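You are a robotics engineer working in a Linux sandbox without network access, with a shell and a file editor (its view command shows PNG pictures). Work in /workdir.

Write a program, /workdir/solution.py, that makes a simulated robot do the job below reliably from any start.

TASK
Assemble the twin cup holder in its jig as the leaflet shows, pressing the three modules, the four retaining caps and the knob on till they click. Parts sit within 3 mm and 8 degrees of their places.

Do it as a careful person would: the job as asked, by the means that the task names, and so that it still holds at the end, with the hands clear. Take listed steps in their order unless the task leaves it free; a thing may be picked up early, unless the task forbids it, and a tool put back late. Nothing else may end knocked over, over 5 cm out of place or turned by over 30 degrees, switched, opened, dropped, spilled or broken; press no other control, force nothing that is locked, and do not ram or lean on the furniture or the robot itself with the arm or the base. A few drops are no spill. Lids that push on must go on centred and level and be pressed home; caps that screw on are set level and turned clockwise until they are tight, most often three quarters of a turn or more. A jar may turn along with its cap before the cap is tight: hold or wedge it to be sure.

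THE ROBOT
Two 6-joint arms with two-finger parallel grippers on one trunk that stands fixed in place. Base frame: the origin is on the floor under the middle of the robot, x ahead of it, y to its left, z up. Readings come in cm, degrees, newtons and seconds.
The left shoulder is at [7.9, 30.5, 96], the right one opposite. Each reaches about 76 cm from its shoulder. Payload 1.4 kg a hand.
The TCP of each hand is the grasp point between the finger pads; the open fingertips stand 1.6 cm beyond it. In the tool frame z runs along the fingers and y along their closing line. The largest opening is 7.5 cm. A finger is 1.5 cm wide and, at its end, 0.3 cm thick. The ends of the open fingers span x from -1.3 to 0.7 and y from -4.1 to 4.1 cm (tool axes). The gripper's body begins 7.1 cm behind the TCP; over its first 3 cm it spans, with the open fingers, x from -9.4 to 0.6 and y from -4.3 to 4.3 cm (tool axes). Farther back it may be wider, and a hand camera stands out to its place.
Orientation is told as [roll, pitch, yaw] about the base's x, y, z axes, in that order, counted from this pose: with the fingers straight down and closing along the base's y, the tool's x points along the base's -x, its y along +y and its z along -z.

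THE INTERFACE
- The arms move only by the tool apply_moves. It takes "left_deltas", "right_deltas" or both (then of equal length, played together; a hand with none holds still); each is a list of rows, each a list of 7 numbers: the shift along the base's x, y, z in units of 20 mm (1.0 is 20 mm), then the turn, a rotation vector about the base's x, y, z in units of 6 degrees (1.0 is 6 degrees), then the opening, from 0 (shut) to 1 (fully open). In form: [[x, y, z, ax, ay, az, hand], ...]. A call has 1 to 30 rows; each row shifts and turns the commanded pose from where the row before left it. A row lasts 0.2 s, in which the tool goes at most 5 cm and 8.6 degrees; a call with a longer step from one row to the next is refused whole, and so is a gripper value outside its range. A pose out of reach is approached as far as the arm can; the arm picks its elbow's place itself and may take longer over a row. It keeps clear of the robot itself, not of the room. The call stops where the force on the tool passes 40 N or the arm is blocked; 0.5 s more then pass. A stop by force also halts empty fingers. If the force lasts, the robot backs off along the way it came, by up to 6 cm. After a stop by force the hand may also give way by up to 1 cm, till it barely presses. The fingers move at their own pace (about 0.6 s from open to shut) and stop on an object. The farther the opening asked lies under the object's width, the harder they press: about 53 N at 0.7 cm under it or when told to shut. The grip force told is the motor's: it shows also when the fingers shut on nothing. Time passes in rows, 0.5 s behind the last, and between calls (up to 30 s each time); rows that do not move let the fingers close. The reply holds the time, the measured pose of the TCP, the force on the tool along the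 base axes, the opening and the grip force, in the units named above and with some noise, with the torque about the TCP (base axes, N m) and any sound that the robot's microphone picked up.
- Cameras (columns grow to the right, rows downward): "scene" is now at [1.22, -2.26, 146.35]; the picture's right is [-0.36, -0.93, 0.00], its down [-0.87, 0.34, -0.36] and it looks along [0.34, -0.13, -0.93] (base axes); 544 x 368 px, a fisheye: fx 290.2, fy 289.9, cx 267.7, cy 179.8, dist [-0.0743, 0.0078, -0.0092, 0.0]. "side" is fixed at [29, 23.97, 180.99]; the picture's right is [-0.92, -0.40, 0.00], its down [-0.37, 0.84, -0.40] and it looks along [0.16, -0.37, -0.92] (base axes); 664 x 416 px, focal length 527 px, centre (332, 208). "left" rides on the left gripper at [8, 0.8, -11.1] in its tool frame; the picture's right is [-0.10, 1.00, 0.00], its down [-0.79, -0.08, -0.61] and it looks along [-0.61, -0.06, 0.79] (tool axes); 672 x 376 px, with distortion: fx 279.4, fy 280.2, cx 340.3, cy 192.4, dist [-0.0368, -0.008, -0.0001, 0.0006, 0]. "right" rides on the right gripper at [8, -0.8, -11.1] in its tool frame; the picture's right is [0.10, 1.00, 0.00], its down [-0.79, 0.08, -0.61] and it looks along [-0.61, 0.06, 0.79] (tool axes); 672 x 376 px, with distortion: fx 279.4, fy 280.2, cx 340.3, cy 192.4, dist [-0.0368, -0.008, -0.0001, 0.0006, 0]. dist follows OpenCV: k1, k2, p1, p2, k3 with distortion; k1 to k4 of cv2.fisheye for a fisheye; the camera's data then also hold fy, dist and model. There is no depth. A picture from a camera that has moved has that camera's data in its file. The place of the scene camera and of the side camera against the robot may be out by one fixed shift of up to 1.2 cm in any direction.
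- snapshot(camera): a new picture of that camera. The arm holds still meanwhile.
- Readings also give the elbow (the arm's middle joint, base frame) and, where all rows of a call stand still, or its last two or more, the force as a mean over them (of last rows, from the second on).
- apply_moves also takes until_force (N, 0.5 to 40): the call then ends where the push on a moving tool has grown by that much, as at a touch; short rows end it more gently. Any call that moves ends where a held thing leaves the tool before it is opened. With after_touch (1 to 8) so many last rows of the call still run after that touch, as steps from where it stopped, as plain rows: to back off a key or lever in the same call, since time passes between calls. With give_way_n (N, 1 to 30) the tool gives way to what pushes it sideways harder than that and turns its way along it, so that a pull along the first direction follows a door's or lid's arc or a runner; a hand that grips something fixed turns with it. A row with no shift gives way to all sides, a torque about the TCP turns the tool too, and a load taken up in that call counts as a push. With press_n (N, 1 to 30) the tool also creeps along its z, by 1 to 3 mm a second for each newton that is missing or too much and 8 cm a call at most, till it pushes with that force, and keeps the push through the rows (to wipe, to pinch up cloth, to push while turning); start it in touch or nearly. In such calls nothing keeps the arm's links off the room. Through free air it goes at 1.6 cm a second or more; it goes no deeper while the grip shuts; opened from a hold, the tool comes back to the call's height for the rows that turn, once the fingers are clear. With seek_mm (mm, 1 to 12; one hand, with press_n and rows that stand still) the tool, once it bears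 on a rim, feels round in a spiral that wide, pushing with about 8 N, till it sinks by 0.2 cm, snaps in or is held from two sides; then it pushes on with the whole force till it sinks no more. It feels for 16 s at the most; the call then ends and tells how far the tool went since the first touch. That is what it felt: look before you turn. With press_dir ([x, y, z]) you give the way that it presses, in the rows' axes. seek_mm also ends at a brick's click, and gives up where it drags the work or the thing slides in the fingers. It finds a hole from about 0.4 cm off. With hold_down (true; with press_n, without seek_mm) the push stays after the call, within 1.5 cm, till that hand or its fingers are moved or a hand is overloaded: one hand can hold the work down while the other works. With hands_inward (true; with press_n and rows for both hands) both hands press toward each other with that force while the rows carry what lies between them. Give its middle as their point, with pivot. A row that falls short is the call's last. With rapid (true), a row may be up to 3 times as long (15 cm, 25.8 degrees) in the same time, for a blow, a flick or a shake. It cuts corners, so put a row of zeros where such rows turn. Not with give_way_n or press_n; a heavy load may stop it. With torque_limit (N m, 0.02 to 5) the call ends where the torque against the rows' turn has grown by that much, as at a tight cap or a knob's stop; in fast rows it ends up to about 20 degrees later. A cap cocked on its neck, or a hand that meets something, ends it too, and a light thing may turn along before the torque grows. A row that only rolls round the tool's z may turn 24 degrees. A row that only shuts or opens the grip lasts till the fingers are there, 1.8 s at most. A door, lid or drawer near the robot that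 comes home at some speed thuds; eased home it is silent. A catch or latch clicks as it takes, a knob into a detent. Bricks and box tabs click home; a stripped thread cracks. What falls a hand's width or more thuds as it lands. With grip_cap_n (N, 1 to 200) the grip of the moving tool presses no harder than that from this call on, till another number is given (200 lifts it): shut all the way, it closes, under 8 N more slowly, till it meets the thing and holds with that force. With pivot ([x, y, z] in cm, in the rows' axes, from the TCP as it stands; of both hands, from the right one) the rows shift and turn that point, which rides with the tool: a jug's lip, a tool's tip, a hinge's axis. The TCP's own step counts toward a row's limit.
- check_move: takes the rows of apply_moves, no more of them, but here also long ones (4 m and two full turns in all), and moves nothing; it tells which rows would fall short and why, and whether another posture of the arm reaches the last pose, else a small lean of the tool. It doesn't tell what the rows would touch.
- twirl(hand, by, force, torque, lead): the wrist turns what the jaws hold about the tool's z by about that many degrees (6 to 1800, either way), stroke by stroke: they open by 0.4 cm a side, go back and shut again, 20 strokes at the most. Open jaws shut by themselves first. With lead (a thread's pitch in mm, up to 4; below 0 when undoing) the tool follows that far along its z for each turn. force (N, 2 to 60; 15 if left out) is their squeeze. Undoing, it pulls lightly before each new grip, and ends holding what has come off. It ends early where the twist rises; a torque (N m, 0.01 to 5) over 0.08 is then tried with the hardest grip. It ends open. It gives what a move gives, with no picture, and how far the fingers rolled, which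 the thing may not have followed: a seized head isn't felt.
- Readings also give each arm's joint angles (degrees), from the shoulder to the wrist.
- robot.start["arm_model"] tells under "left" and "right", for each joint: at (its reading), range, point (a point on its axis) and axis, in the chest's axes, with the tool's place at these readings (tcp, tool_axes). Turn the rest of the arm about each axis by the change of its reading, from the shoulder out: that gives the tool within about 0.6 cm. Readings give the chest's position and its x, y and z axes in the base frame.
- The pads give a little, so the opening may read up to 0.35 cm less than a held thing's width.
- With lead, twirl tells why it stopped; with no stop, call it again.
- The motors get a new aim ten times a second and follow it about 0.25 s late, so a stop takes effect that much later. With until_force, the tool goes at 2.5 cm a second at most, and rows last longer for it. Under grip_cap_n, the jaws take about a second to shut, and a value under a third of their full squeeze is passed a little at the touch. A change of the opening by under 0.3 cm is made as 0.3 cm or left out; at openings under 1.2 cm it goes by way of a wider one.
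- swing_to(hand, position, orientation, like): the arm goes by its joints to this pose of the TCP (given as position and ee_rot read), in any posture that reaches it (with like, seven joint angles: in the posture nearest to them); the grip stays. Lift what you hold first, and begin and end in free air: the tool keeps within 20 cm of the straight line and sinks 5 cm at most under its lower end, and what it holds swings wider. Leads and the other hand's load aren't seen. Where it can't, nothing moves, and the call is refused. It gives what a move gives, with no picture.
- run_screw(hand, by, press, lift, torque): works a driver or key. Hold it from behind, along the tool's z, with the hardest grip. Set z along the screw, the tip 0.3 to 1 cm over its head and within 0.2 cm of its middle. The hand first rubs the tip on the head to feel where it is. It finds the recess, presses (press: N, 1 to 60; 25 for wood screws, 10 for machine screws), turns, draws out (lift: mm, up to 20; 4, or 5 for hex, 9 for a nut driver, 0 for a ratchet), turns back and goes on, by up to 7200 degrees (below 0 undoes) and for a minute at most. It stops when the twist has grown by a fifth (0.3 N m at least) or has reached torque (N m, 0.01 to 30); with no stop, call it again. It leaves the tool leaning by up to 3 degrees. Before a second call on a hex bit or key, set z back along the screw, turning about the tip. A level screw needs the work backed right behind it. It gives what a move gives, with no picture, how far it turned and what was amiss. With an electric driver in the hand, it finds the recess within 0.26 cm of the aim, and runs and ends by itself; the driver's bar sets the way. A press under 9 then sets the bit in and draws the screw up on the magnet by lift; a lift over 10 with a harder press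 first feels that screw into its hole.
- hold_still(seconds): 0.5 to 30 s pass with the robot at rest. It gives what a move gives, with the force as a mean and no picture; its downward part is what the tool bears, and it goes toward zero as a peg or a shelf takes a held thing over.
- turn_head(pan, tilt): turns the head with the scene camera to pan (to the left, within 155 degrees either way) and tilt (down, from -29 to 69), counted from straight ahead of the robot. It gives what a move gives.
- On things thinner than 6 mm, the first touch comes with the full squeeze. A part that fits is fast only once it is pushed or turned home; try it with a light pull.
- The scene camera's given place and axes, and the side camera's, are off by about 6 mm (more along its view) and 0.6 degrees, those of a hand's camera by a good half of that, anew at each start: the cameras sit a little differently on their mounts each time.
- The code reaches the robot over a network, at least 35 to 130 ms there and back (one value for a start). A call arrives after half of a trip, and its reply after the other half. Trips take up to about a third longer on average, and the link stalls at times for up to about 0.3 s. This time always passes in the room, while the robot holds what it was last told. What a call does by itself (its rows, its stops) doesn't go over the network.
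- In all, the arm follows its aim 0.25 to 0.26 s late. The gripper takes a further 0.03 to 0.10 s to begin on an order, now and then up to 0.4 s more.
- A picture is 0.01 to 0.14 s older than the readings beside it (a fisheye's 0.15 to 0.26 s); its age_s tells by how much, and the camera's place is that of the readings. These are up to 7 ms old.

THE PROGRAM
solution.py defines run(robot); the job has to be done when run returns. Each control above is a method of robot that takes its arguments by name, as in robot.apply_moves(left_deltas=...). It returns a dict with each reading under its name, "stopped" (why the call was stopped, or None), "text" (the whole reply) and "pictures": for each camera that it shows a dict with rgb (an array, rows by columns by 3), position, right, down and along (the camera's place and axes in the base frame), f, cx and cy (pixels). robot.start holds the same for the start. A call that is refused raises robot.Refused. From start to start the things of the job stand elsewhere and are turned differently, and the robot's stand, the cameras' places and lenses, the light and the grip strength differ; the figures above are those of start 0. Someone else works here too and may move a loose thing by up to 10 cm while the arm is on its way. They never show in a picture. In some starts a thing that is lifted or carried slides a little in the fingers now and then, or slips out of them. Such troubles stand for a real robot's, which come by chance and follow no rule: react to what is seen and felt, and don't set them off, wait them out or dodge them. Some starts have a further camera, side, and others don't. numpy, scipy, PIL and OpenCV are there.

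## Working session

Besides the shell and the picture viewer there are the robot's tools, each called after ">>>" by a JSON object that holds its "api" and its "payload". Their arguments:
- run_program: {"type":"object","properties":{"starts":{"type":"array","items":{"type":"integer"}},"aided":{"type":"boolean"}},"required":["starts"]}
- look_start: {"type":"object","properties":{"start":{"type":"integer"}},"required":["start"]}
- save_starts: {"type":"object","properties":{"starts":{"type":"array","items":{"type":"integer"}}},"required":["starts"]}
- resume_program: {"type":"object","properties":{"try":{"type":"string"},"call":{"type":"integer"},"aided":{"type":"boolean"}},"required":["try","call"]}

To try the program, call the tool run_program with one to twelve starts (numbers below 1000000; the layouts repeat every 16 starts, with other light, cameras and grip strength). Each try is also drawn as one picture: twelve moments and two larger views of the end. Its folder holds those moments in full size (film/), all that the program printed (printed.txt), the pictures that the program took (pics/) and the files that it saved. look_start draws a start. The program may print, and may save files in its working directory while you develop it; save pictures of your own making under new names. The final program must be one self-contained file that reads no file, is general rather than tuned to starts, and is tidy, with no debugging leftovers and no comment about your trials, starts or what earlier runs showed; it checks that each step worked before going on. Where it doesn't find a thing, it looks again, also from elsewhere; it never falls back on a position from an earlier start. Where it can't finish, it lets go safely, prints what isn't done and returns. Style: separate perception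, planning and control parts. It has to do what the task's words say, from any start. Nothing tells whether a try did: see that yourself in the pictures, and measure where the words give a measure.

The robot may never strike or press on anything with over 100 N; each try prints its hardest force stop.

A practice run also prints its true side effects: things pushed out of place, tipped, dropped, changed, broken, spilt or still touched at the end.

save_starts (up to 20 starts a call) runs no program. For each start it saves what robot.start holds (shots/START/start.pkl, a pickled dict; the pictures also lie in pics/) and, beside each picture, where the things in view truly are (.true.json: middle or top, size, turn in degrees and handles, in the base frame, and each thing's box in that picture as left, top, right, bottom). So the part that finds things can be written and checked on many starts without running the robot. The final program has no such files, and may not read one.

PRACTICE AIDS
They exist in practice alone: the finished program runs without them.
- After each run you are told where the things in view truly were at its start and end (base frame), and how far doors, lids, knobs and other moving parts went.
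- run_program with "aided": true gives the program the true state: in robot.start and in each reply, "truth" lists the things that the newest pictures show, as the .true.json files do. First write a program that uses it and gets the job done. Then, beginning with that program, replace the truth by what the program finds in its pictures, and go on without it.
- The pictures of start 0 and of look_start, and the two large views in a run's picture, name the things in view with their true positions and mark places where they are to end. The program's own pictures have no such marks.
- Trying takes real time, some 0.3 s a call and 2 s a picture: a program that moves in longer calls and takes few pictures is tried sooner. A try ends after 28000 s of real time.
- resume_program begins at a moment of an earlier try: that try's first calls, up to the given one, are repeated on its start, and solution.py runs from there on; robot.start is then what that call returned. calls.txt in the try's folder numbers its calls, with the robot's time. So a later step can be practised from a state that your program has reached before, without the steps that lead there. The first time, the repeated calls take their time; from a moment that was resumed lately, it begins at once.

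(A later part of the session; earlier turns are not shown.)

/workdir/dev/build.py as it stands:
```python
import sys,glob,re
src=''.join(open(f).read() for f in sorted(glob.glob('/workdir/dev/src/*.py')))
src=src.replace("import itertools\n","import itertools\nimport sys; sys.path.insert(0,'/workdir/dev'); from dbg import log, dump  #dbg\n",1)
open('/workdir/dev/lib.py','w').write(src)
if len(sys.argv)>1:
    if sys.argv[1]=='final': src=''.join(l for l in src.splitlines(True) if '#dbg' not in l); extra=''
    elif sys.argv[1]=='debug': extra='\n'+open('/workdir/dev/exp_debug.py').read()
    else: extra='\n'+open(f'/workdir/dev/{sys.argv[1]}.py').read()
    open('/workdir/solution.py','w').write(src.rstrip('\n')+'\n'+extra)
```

```bash
cd /workdir/dev; ls; cat cfg.json; cat exp_debug.py; wc -l src/*.py
```

```text
__pycache__
at.py
bend.py
bez_test.py
build.py
bz.py
calls.py
cfg.json
ctl0.py
d008.pkl
d016.pkl
dbg.py
dims.py
dv.py
e1.py
e2.py
e3.py
e4.py
e5.py
ed.py
em.py
exp_data.py
exp_debug.py
exp_fric.py
exp_pick.py
exp_survey.py
film.py
fing.pkl
fing.py
hb.pkl
hb.py
hd.pkl
hd.py
hs.py
kin0.py
lag.py
lay.pkl
lib.py
lib_old.py
mk016.py
mosaic.py
mv.py
o.sh
pl.py
plan_test.py
rec.py
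shots.py
sidecap.py
sm.py
src
src_019
src_020
src_bak1
st.py
stud.py
studfeat.py
studset.py
sv.py
t.py
t1.py
t10.py
t11.py
t2.py
t3.py
t4.py
t5.py
t6.py
t7.py
t8.py
t9.py
vf.py
vis0.py
xh.py
{"all":null,"resume":"/workdir/runs/022_start47/state_826.pkl"}
# ---- development harness
import os,pickle,traceback,time,rec,json
START=int(os.getcwd().split('start')[-1].split('_')[0])
CFG=json.load(open('/workdir/dev/cfg.json'))
def save_state(job,robot):
    arms=job.hands.arms; keep={h:(a.robot,a.reply) for h,a in arms.items()}
    for a in arms.values(): a.robot=None; a.reply={k:v for k,v in a.reply.items() if k!='pictures'}
    S=dict(H=job.world.housing,parts=[(p.kind.name,p.pose,p.certainty,p.place) for p in job.world.parts],arms={h:({k:v for k,v in a.__dict__.items() if k!='calibration'},a.calibration.__dict__) for h,a in arms.items()})
    pickle.dump(S,open(f'state_{robot.n}.pkl','wb'))
    for h,a in arms.items(): a.robot,a.reply=keep[h]
    log('STATE',robot.n,'cpu',time.process_time(),'MB',__import__('resource').getrusage(0).ru_maxrss//1024)
def load_state(robot,path):
    S=pickle.load(open(path,'rb')); job=Job.__new__(Job); arms={}
    for h,(d,c) in S['arms'].items():
        a=arms[h]=Arm.__new__(Arm); a.__dict__.update(d); a.robot=robot; a.calibration=Calibration.__new__(Calibration); a.calibration.__dict__.update(c)
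    job.world=World(S['H']); job.world.parts=[Part(KINDS[n],w,c,p) for n,w,c,p in S['parts']]
    job.hands,job.watcher=Hands(arms,job.world),Watcher(job.world); job.scout=Scout(job.hands,job.watcher); job.handler=Handler(job.hands,job.watcher,job.scout)
    return job
INSERT=Fitter.insert; RNG=np.random.default_rng(START)
def dropping(self):
    Fitter.insert=INSERT; self._close_in()
    self.arm.slide(shift(*RNG.uniform(-2,2,2))@self.above(2.5))
    self.arm.set_grip(self.hold.width+1.5); self.arm.send([self.arm.aim]*3); self.arm.set_grip(0); log('DROPPED',self.kind.name)
    raise Halted('dropped')
def run(robot):
    robot=rec.Rec(robot); plan=CFG.get(str(START),CFG.get('all'))
    try:
        if CFG.get('resume'): robot.n=int(CFG['resume'].split('_')[-1][:-4]); job=load_state(robot,CFG['resume'])
        else: job=Job(robot); robot.note('H',H=job.world.housing); job.scout.take_stock(); save_state(job,robot)
        log('STOCK',[(k.name,job.world.missing(k)) for k in KINDS.values() if job.world.missing(k)])
        for name in plan or [k.name for k in KINDS.values() for _ in job.world.free_places(k)]:
            if name=='far':
                far=lambda p:min(norm(p.middle[:2]-BASE[h][:2]) for h in HANDS)
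                for n in range(3):
                    p=max(job.world.loose(),key=far); log('FAR',p.kind.name,far(p))
                    if far(p)<65: break
                    job.handler.advance(p)
                    if job.world.missing(p.kind): job.scout.search(p.kind,job.handler.lost_at)
            elif name.startswith('drop:'):
                Fitter.insert=dropping
                try: job.fit_one(KINDS[name[5:]]); log('DONE',name[5:])
                except Impasse as e: log('IMPASSE',e)
            else: job.fit_one(KINDS[name]); log('DONE',name)
            save_state(job,robot)
        job.hands.park(); log('END')
    except Exception:
        log('CRASH',traceback.format_exc()[-900:]); print(traceback.format_exc()[-200:])
   102 src/10_geometry.py
   176 src/20_shapes.py
   146 src/25_robot.py
   214 src/30_parts.py
   185 src/40_edges.py
   129 src/45_search.py
   353 src/47_finding.py
    79 src/50_calibration.py
    97 src/55_world.py
   186 src/57_watch.py
    80 src/58_survey.py
   102 src/60_clearance.py
   179 src/62_grasps.py
    94 src/63_drags.py
    41 src/64_paths.py
    47 src/66_views.py
   237 src/70_arm.py
   154 src/72_hands.py
   185 src/80_fit.py
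   246 src/85_handle.py
    70 src/90_job.py
  3102 total
```

```bash
cd /workdir/dev; cat src/85_handle.py src/90_job.py
```

```text
# ======================================================================================
# Control: handling the parts
# ======================================================================================

class Handler:
    """Brings loose parts into the housing, move by move, and checks each move."""

    def __init__(self, hands, watcher, scout):
        self.hands, self.watcher, self.scout, self.world = hands, watcher, scout, hands.world
        self.lost_at = None     # where a part that is missing was last known to be
        self.trying = None      # the hand and the tool pose of the step in hand

    def _lose(self, part, place):
        """Forgets where a part is, so that it is searched for."""
        self.world.parts.remove(part)
        self.lost_at = place
        return Setback(f"a {part.kind.name} is not where it should be")

    def _doubt(self, part):
        """Gives up the sighting of a part, which may have been a false one."""
        self.world.phantoms.append(part.middle)
        return self._lose(part, part.middle)

    def _locate(self, arm, part):
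        """Finds a part anew with an arm's camera, if need be in a second picture."""
        if not self.watcher.locate(arm, part):
            arm.settle()
            log('RELOOK')  #dbg
            if not self.watcher.locate(arm, part):
                raise self._doubt(part)

    def _plan(self, space, part):
        """The part's next move. If there is none, it looks whether the part truly lies as it was thought to."""
        move = plan_move(space, self.world, part)
        log('plan', part.kind.name, move.hand, 'drag' * (move.drag is not None), 'lean', round(lean_of(part.pose @ move.grasp)), round(lean_of(move.goal @ move.grasp)), 'cost', float(move.cost), 'place', move.place, move.release, 'pad', carry(move.grasp, PAD))  #dbg
        if move.cost < NEVER:
            return move
        if part.setbacks >= 3:
            raise self._doubt(part)
        if arm := self.hands.face(part.middle, 20, (0, 60, -60)[part.setbacks]):
            self._locate(arm, part)
        raise Setback(f"a {part.kind.name} lies out of reach")

    def _approach(self, part):
        """Plans the part's next move and hovers over it, till the plan holds for what the hand sees there."""
        for _ in range(5):
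            if part.kind.stud:
                self.scout.inspect(part)
            space = self.hands.space(part)
            move = self._plan(space, part)
            arm, planned, gripping = self.hands.arms[move.hand], part.pose @ move.grasp, move.drag is None
            opening, before = move.width + gripping * OPENING_MARGIN, part.pose
            hover = lifted(planned, max(HOVER, np.ptp(carry(before, part.kind.shape.vertices)[:, 2]) + 3) if gripping else 3.5)
            self.trying = arm.hand, planned
            hidden = space.blind(hover, carry(planned, PAD)) and self.hands.face(part.middle, 22, hands=[arm.hand])
            if not hidden:
                self.hands.travel(arm, hover, opening=opening)
            self._locate(arm, part)
            if part.kind.two_faced and part.certainty < 0.2:
                self.scout.inspect(part)
                continue
            change = gap(part.pose @ move.grasp, planned)
            if not gripping:
                move.grasp = inverse(part.pose) @ shift(*change[:3]) @ planned
            cost = self.hands.space(part).cost(move.hand, (part.pose @ move.grasp)[None], opening)[0]
            if norm(change[:3]) < 1.5 and norm(change[3:]) < 12 and cost < NEVER:
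                if hidden:
                    self.hands.travel(arm, hover, opening=opening)
                    self.watcher.anchor(arm, arm.look())
                return arm, move
        raise Setback(f"no grasp of a {part.kind.name} holds good")

    @staticmethod
    def _descend(arm, tool, point, pauses=(1.8,)):
        """Comes down on a pose from above, and pauses at some heights to aim a point on the tool."""
        for height in pauses:
            arm.slide(lifted(tool, height))
            arm.trim(shift(*point), lifted(tool, height) @ shift(*point), 0.2)
        arm.slide(tool, 0.15)
        short = carry(arm.tool, point)[2] - carry(tool, point)[2]
        if short > 0.25:
            arm.lower(point, short, 0.3)

    def _drag(self, arm, part, move):
        """Draws a part along stretch by stretch, harder where it sticks, and not on if the fingers slip off it."""
        start, way, length = part.pose @ move.grasp, unit(move.drag), norm(move.drag)
        tip = TIP - np.sign(start[2, 1]) * Y_AXIS * move.width / 2
        weight, pull = (0.2 if move.hooked else 2.5), 1.0
        self._descend(arm, lifted(start, 0.3), tip)
        arm.lower(tip, 0.8, 1.0 if move.hooked else 2.0)
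        start = lifted(start, (carry(arm.tool, tip) - carry(start, tip))[2])
        log(' on', move.hooked, gap(arm.tool @ shift(*tip), part.pose @ move.grasp @ shift(*tip)))  #dbg
        for _ in range(10):
            before = carry(arm.tool, tip) - carry(start, tip)
            if before @ way > length - 0.4 or before[2] < -0.9:
                break
            stretch = min(length - before @ way, 2.0)
            tools = straight(arm.tool, shift(*way * (before @ way + stretch)) @ lifted(start, -0.06 * weight), 0.6)
            arm.push(arm.readings_for(tools), [weight * DOWN + pull * way] * len(tools), tip)
            log(' dragged', pull, gap(arm.tool @ shift(*tip), start @ shift(*tip)), move.drag)  #dbg
            if (carry(arm.tool, tip) - carry(start, tip) - before) @ way < stretch / 2:
                pull = min(pull + 1.5, 7.0)
        arm.relax()
        arm.rise(HOVER)
        lane = np.vstack([carry(part.pose, part.kind.shape.skin[::3]) + way * far for far in np.arange(0, length, 0.7)])
        for other in self.world.loose():
            if other is not part and other.kind.shape.distance(carry(inverse(other.pose), lane)).min() < 0:
                self._lose(other, other.middle)
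        self._lose(part, part.middle + 0.6 * move.drag)
        self.world.failures.append(self.trying)

    def _pick(self, arm, part, move):
        tool = part.pose @ move.grasp
        self._descend(arm, tool, PAD, (1.8, 1.1) if part.kind.flat else (1.8,))
        if part.kind.flat:
            arm.lower(PAD, max(arm.tool[2, 3] - tool[2, 3], 0) + 0.1, 0.7)
        log(' at', gap(tool @ shift(*PAD), arm.tool @ shift(*PAD)))  #dbg
        held = inverse(arm.tool) @ part.pose
        arm.set_grip(0)
        log(' grip', arm.width, move.width)  #dbg
        if abs(arm.width + 0.12 - move.width) > 0.3:
            arm.set_grip(move.width + OPENING_MARGIN)
            arm.rise(HOVER)
            raise Setback(f"the grip missed a {part.kind.name}")
        return Hold(arm, part, pinched(held, move.grasp), arm.width)

    @staticmethod
    def _release(hold):
        hold.part.pose = hold.now
        hold.arm.set_grip(hold.width + 0.1 + RELEASE_MARGIN)
        hold.arm.rise(HOVER)

    def _set_down(self, hold, goal):
        arm, kind = hold.arm, hold.part.kind
        tool = goal @ inverse(hold.pose)
        self.hands.travel(arm, lifted(tool, 2.0), hold)
        arm.slide(tool, 0.15)
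        arm.lower(hold.pose[:3, 3], hold.now[2, 3] - goal[2, 3] + 0.1, 0.5)
        log(' set', gap(hold.now, goal))  #dbg
        self._release(hold)
        hold.part.pose = settled(kind, hold.part.pose, carry(goal, kind.shape.vertices)[:, 2].min())
        if kind.stud and goal[2, 2] < 0.99:     # it may roll
            hold.part.certainty = 0.0

    def _put_back(self, hold, origin):
        """Ends a hold after a setback: the part goes back where it came from, unless it has left the fingers."""
        hold.pose = hold.first
        for _ in range(4):
            if hold.firm:
                with suppress(Halted):
                    self._set_down(hold, origin)
        if not hold.arm.grip:
            self._lose(hold.part, carry(hold.now, hold.part.kind.shape.centre))
            self._release(hold)

    def _poke(self, part, goal, forces):
        """Presses a part that sits in its place down with the fingertips; gives the arm that did it."""
        kind, space = part.kind, self.hands.space(part)
        body = kind.shape.prisms[0].vertices()
        top = kind.shape.skin[np.abs(kind.shape.skin[:, 2] - body[:, 2].max()) < 0.05].mean(0)
        shaft, proud = kind.height - top[2], max(part.pose[2, 3] - goal[2, 3], 0)
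        opening = 0.95 * (shaft > 0.5)
        cost, tool, hand = min(((*plan_poke(space, hand, carry(lifted(goal, 0.3), top), opening), hand) for hand in HANDS),
                               key=lambda option: option[0])
        if cost >= NEVER:
            raise Setback(f"a {kind.name} can't be pressed home")
        arm, tool = self.hands.arms[hand], lifted(tool, proud - 0.3)
        self.trying = hand, tool
        self.hands.travel(arm, lifted(tool, shaft + 1.5), opening=opening)
        self.watcher.anchor(arm, arm.look(), [(kind.shape, part.pose)], part)
        arm.trim(shift(*TIP_EDGE), lifted(tool, shaft + 0.5) @ shift(*TIP_EDGE), 0.1)
        if opening:
            arm.slide(arm.arc(tool, TIP_EDGE, 0.5), 0.1)
        arm.lower(TIP_EDGE, arm.tool[2, 3] - tool[2, 3] + 0.2, 1.0)
        arm.lower(TIP_EDGE, arm.tool[2, 3] - tool[2, 3] + proud + 0.1, 3.0)
        log(' poke', hand, cost, lean_of(tool), carry(inverse(goal) @ arm.tool, TIP_EDGE) - top)  #dbg
        if carry(inverse(goal) @ arm.tool, TIP_EDGE)[2] > top[2] - 0.3:
            arm.press(TIP_EDGE, forces)
        arm.rise(HOVER)
        return arm

    def _check(self, arm, part, place):
        """The step from its place of a part that was let go there. If need be it looks again from elsewhere."""
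        step = self.watcher.in_place(arm, part, place) if arm else None
        for bearing in (0, 60, -60):
            if step is None and (arm := self.hands.face(part.middle, 18, bearing, -5)):
                step = self.watcher.in_place(arm, part, place)
        if step is None:
            raise self._lose(part, part.middle)
        return step

    def _seat(self, arm, part, place, clicks):
        """Sees that a part that sits in its place is home, and presses it there if not. Else it stays loose."""
        kind = part.kind
        goal = most_like(kind, self.world.housing @ kind.places[place], part.pose)
        proud, askew = (0.17, 2.5) if kind.name == "ring" else (0.2 if kind.clicks else 0.3, 6.0)
        for pokes in range(4):
            if kind.clicks and self.hands.clicks > clicks:
                break
            step = self._check(arm, part, place)
            part.pose = nudge(goal, step)
            if step[2] < proud and norm(step[3:]) < askew and pokes >= 2 * kind.clicks:
                break
            if pokes == 3 or kind.name in ("ring", "bezel"):
                part.stuck = True
                raise Setback(f"a {kind.name} won't go home")
            arm = self._poke(part, goal, CLICK_FORCES if kind.clicks else (6,))
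        part.pose, part.place = goal, place

    def _carry(self, arm, part, move):
        kind, clicks = part.kind, self.hands.clicks
        if move.place is not None:      # of the part's like turns, take the one that ends as its place is turned
            spin = inverse(move.goal) @ self.world.housing @ kind.places[move.place]
            part.pose, move.goal, move.grasp = part.pose @ spin, move.goal @ spin, inverse(spin) @ move.grasp
        hold, origin, part.stuck = self._pick(arm, part, move), part.pose, False
        try:
            arm.rise(4.0)
            if not self.watcher.in_hand(hold, arm.look(), 1.5) and kind.flat:
                raise Setback(f"a {kind.name} does not sit in the fingers as it should")
            if move.place is None:
                self._set_down(hold, move.goal)
                return
            self.trying = arm.hand, move.goal @ move.grasp
            Fitter(hold, move, self.hands, self.watcher).insert()
            if kind.stud and self.hands.clicks == clicks:
                arm.press(hold.pose[:3, 3], CLICK_FORCES[:4])
            self._release(hold)
        except Setback:
            self._put_back(hold, origin)
            raise
        self._seat(arm, part, move.place, clicks)

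    def advance(self, part):
        """Makes the next move on a part's way into the housing. What fails is tried another way next time."""
        self.trying, place = None, self.world.place_under(part)
        try:
            if place is not None and not part.stuck:
                self._seat(None, part, place, self.hands.clicks)
            else:
                arm, move = self._approach(part)
                (self._carry if move.drag is None else self._drag)(arm, part, move)
        except Setback:
            part.setbacks += 1
            part.certainty *= not part.kind.stud
            self.world.failures += filter(None, [self.trying])
            raise
# ======================================================================================
# The job
# ======================================================================================

class Job:
    """Works through the leaflet."""

    MOVES_PER_PART = 14

    def __init__(self, robot):
        arms = {hand: Arm(robot, hand) for hand in HANDS}
        for arm in arms.values():
            arm.take_over()
        self.world = World(find_housing(robot, arms))
        self.hands, self.watcher = Hands(arms, self.world), Watcher(self.world)
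        self.scout = Scout(self.hands, self.watcher)
        self.handler = Handler(self.hands, self.watcher, self.scout)

    def _next_part(self, kind):
        """The loose part of a kind that lies best. One that has gone astray is searched for first."""
        world, place, self.handler.lost_at = self.world, self.handler.lost_at, None
        if world.missing(kind) and (place is not None or not world.loose(kind)):
            self.scout.search(kind, place)
        if not world.loose(kind):
            raise Impasse(f"a {kind.name} is nowhere to be seen")
        return min(world.loose(kind),
                   key=lambda part: (not part.aloft, part.setbacks // 2, norm(part.middle - world.housing[:3, 3])))

    def fit_one(self, kind):
        """Brings one more part of a kind into the housing."""
        wanted, trouble = len(self.world.free_places(kind)) - 1, "it takes too many moves"
        for _ in range(self.MOVES_PER_PART):
            try:
                self.handler.advance(self._next_part(kind))
            except Setback as setback:
                log('SETBACK', repr(setback))  #dbg
                trouble = setback
            if len(self.world.free_places(kind)) == wanted:
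                return
        raise Impasse(f"a {kind.name} does not get into the housing ({trouble})")

    def assemble(self):
        self.scout.take_stock()
        for kind in KINDS.values():
            while self.world.free_places(kind):
                self.fit_one(kind)

    def remaining(self):
        return ", ".join(f"{count} x {kind.name}" for kind in KINDS.values()
                         if (count := len(self.world.free_places(kind))))

    def withdraw(self):
        """Takes both hands clear of the work."""
        for _ in range(3):
            with suppress(Halted):
                self.hands.park()


def run(robot):
    try:
        job = Job(robot)
    except (Impasse, Setback) as trouble:
        print(f"Nothing is assembled: {trouble}.")
        return
    try:
        job.assemble()
        print("The cup holder is assembled.")
    except Impasse as trouble:
        print(f"Not finished: {trouble}. Still to be fitted: {job.remaining()}.")
    job.withdraw()
```

```bash
cd /workdir/dev; echo '{"all":null}' > cfg.json; cat plan_test.py; python build.py debug; time python plan_test.py 0 1 2 3 4 5 6 7 8 9 10 11 12 13 14 15 2>&1 | tail -60
```

```text
from dv import *
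lay=pickle.load(open('lay.pkl','rb')); rng=np.random.default_rng(0)
def cals():
    out={}
    for h in HANDS:
        c=Calibration(h,Fit(camera_mount(h),1,1,np.eye(6))); c.values[9:15]=rng.normal(0,1,6)*[1,.6,.5,2.5,2,2]; out[h]=c
    return out
def world_of(st):
    H,P=lay[st]; H=H.copy(); H[2,3]=HOUSING_TOP; w=World(H)
    for k,c,yaw,size in P:
        K=KINDS[kind_of(k)]; w.parts.append(Part(K,K.lying(1 if K.module else 0,yaw,c)))
    return w
if __name__=='__main__':
  for st in map(int,sys.argv[1:]):
    w=world_of(st); C=cals(); t0=time.time(); line=[]
    for K in KINDS.values():
        while w.loose(K):
            p=min(w.loose(K),key=lambda p:norm(p.middle-w.housing[:3,3])); txt=''
            for n in range(6):
                m=plan_move(Space(w,C,p),w,p)
                if m.cost>=NEVER or n==5: txt+=f' FAIL({p.pose[0,3]:.0f},{p.pose[1,3]:.0f})'; p.place=w.free_places(K)[0]; p.pose=w.housing@K.places[p.place]; break
                txt+=f' {"D"*(m.drag is not None)}{m.hand[0].upper()}{lean_of(p.pose@m.grasp):.0f}>{lean_of(m.goal@m.grasp):.0f}'+(f'[{m.cost:.0f}]' if n==0 else '')
                p.pose=m.goal
                if m.place is not None: p.place=m.place; txt+=f'^{m.release}' if m.release else ''; break
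                p.pose=settled(K,m.goal)
            if txt.count('>')>1+K.module or 'FAIL' in txt or m.cost>10: line.append(K.name[:4]+txt)
    print(st,f'{time.time()-t0:.0f}s',' |'.join(line),flush=True)
0 8s mat L0>0[10] R10>10^1.0 |grip L15>15[8] R10>10^1.0 |grip DL68>68[35] L45>45 R10>10^1.0 |grip L5>5[9] R20>20^1.0 |grip L55>50[15] R20>20^1.0 |grip L40>40[12] R25>25^1.0 |lamp R0>0[16] L50>35 R15>15^1.0 |ring L35>35[8] R15>15 |beze R12>12[13]
1 11s mat L10>10[9] R10>10^1.0 |grip DL60>60[49] L50>50 R15>15^1.0 |grip L0>0[9] L20>20^1.0 |grip L35>35[12]^1.0 |grip L50>50[13] R20>20^1.0 |dimm R20>20[18] L50>35 R20>20^1.0 |lamp DR0>0[45] R10>10 R50>35 R15>15^1.0 |ring L45>45[9] R10>10 |beze R19>19[15]
2 11s mat L0>0[9] R10>10^1.0 |grip L20>20[8] R10>10^1.0 |grip L0>0[10] R20>20^1.0 |grip L45>40[19] R30>30^1.0 |dimm R20>20[17] L50>35 R20>20^1.0 |lamp R40>40[20] R50>35 R15>15^1.0 |char R20>20[16] R50>35 R10>10^0.5 |ring R40>40[8] R15>15 |ring L0>0[9] R15>15 |beze DR45>45[29] R35>35
3 16s mat L0>0[10] R10>10^1.0 |grip L35>35[9] R10>10^1.0 |grip L20>20[11] R10>10^1.0 |grip L10>10[10] R10>10^1.0 |grip L30>30[11] |grip L55>55[15] R20>20^1.0 |grip L10>10[13] R25>25^1.0 |dimm DR50>50[30] R20>20 R50>35 R15>15^1.0 |lamp DR58>58[31] R40>40 L50>35 R15>15^1.0 |ring L50>50[9] R15>15 |beze DR52>52[30] L50>50 R20>20 |knob R50>50[9] R10>10
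4 8s grip L5>5[9] R10>10^1.0 |grip L50>50[11] R10>10^1.0 |grip L55>55[16] R20>20^1.0 |grip L5>5[18] L35>35^1.0 |dimm R25>25[32] L50>35 R25>25^1.0 |lamp R0>0[17] L50>35 R15>15^1.0 |ring L50>50[11] R15>15 |beze R40>40[16] R15>15
5 11s mat R0>0[8] R15>15^1.0 |mat DL72>72[50] L50>50 R10>10^1.0 |grip L20>20[9] R10>10^1.0 |grip L55>55[15] R10>10^1.0 |grip L10>10[12] R25>25^1.0 |dimm R5>5[17] L50>35 R15>15^1.0 |lamp R15>15[17] L50>35 R15>15^1.0 |char R10>10[15] L50>35 R10>10^0.5 |ring L45>45[9] R15>15 |ring R45>45[9] R15>15 |beze DR38>38[23] R45>45 R15>15
6 8s mat L15>15[10] R10>10^1.0 |grip L55>55[13] R10>10^1.0 |grip L0>0[10] R10>10^1.0 |grip DL75>75[37] L50>50 R20>20^1.0 |grip L20>20[14] R25>25^1.0 |dimm R5>5[17] L50>35 R15>15^1.0 |ring L40>40[8] R15>15 |ring R40>40[9] R15>15 |beze R6>6[13]
7 10s mat L30>30[8] R15>15^1.0 |mat L0>0[9] R10>10^1.0 |grip L25>25[10] R10>10^1.0 |grip L15>15[12] R20>20 |grip DL60>60[32] L55>55 R20>20^1.0 |grip L0>0[13] R25>25^1.0 |dimm R0>0[16] L50>35 R20>20^1.0 |char R0>0[15] L50>35 R10>10^0.5 |ring L50>50[9] R15>15 |beze DR38>38[23] R45>45 R15>15
8 13s mat L35>35[8] R15>15^1.0 |grip L0>0[10] R10>10^1.0 |grip L30>30[10] |grip L25>25[11] R20>20^1.0 |grip L15>15[13] R25>25^1.0 |lamp DR75>75[37] DR50>50 R25>25 L50>35 R15>15^1.0 |char R0>0[15] L50>35 R10>10^0.5 |ring R45>45[9] R15>15 |ring L50>50[10] R15>15 |beze R19>19[15]
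9 11s mat L0>0[11] R10>10^1.0 |grip L5>5[10] R10>10^1.0 |grip L55>55[15] R20>20^1.0 |grip DL50>50[30] L25>25 R25>25^1.0 |lamp R15>15[16] L50>35 R10>10^1.0 |char R25>25[15] R50>35 R10>10^0.5 |ring R45>45[9] R15>15 |beze R13>13[14] |cap R50>50[10] R15>15
10 7s grip L15>15[10] R10>10^1.0 |grip L50>50[14] R10>10^1.0 |grip L0>0[11] R20>20^1.0 |dimm R20>20[17] L50>35 R15>15^1.0 |ring R50>50[10] R15>15 |ring R50>50[9] R15>15 |beze R13>13[15] |cap R50>50[10] R10>10
11 10s mat L15>15[8] R15>15^1.0 |grip L55>55[15] R20>20 |grip L25>25[14] R25>25^1.0 |dimm R0>0[17] L50>35 R20>20^1.0 |lamp R0>0[16] L50>35 R15>15^1.0 |char R0>0[15] L50>35 R10>10^0.5 |ring L50>50[9] R15>15 |ring R40>40[9] R15>15 |beze DR38>38[23] R45>45 R15>15
12 12s grip L40>40[8] R10>10^1.0 |grip L0>0[9] R10>10^1.0 |grip L25>25[11] R10>10^1.0 |grip L10>10[11] R20>20^1.0 |grip L0>0[12] R25>25^1.0 |dimm R40>40[31] R50>35 R20>20^1.0 |lamp R0>0[16] L50>35 R15>15^1.0 |char DR70>70[39] R45>45 R50>35 R10>10^0.5 |ring L50>50[9] R15>15 |beze R13>13[14] |cap R50>50[9] R15>15
13 9s mat L0>0[10] R10>10^1.0 |grip DL58>58[32] L45>45 R20>20^1.0 |grip L0>0[13] R25>25^1.0 |dimm R20>20[18] L50>35 R20>20^1.0 |lamp R50>50[20] R50>35 R15>15^1.0 |beze R30>30[16]
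14 10s mat L25>25[11] R10>10^1.0 |grip L0>0[8] R10>10^1.0 |grip L5>5[11] R20>20^1.0 |grip L50>50[16] R30>30^1.0 |dimm DR68>68[36] R45>45 L50>35 R20>20^1.0 |char R20>20[14] L50>35 R10>10^0.5 |ring L50>50[10] R15>15 |beze R50>50[17] R20>20
15 10s mat L10>10[8] R15>15^1.0 |mat L0>0[10] R10>10^1.0 |grip L45>45[12] R10>10^1.0 |grip L10>10[12] R25>25^1.0 |dimm R40>40[18] L50>35 R15>15^1.0 |lamp DR60>60[37] R45>45 R50>35 R15>15^1.0 |ring L40>40[8] R15>15 |beze R13>13[14]
real	2m47.767s
user	2m41.537s
sys	0m5.425s
```

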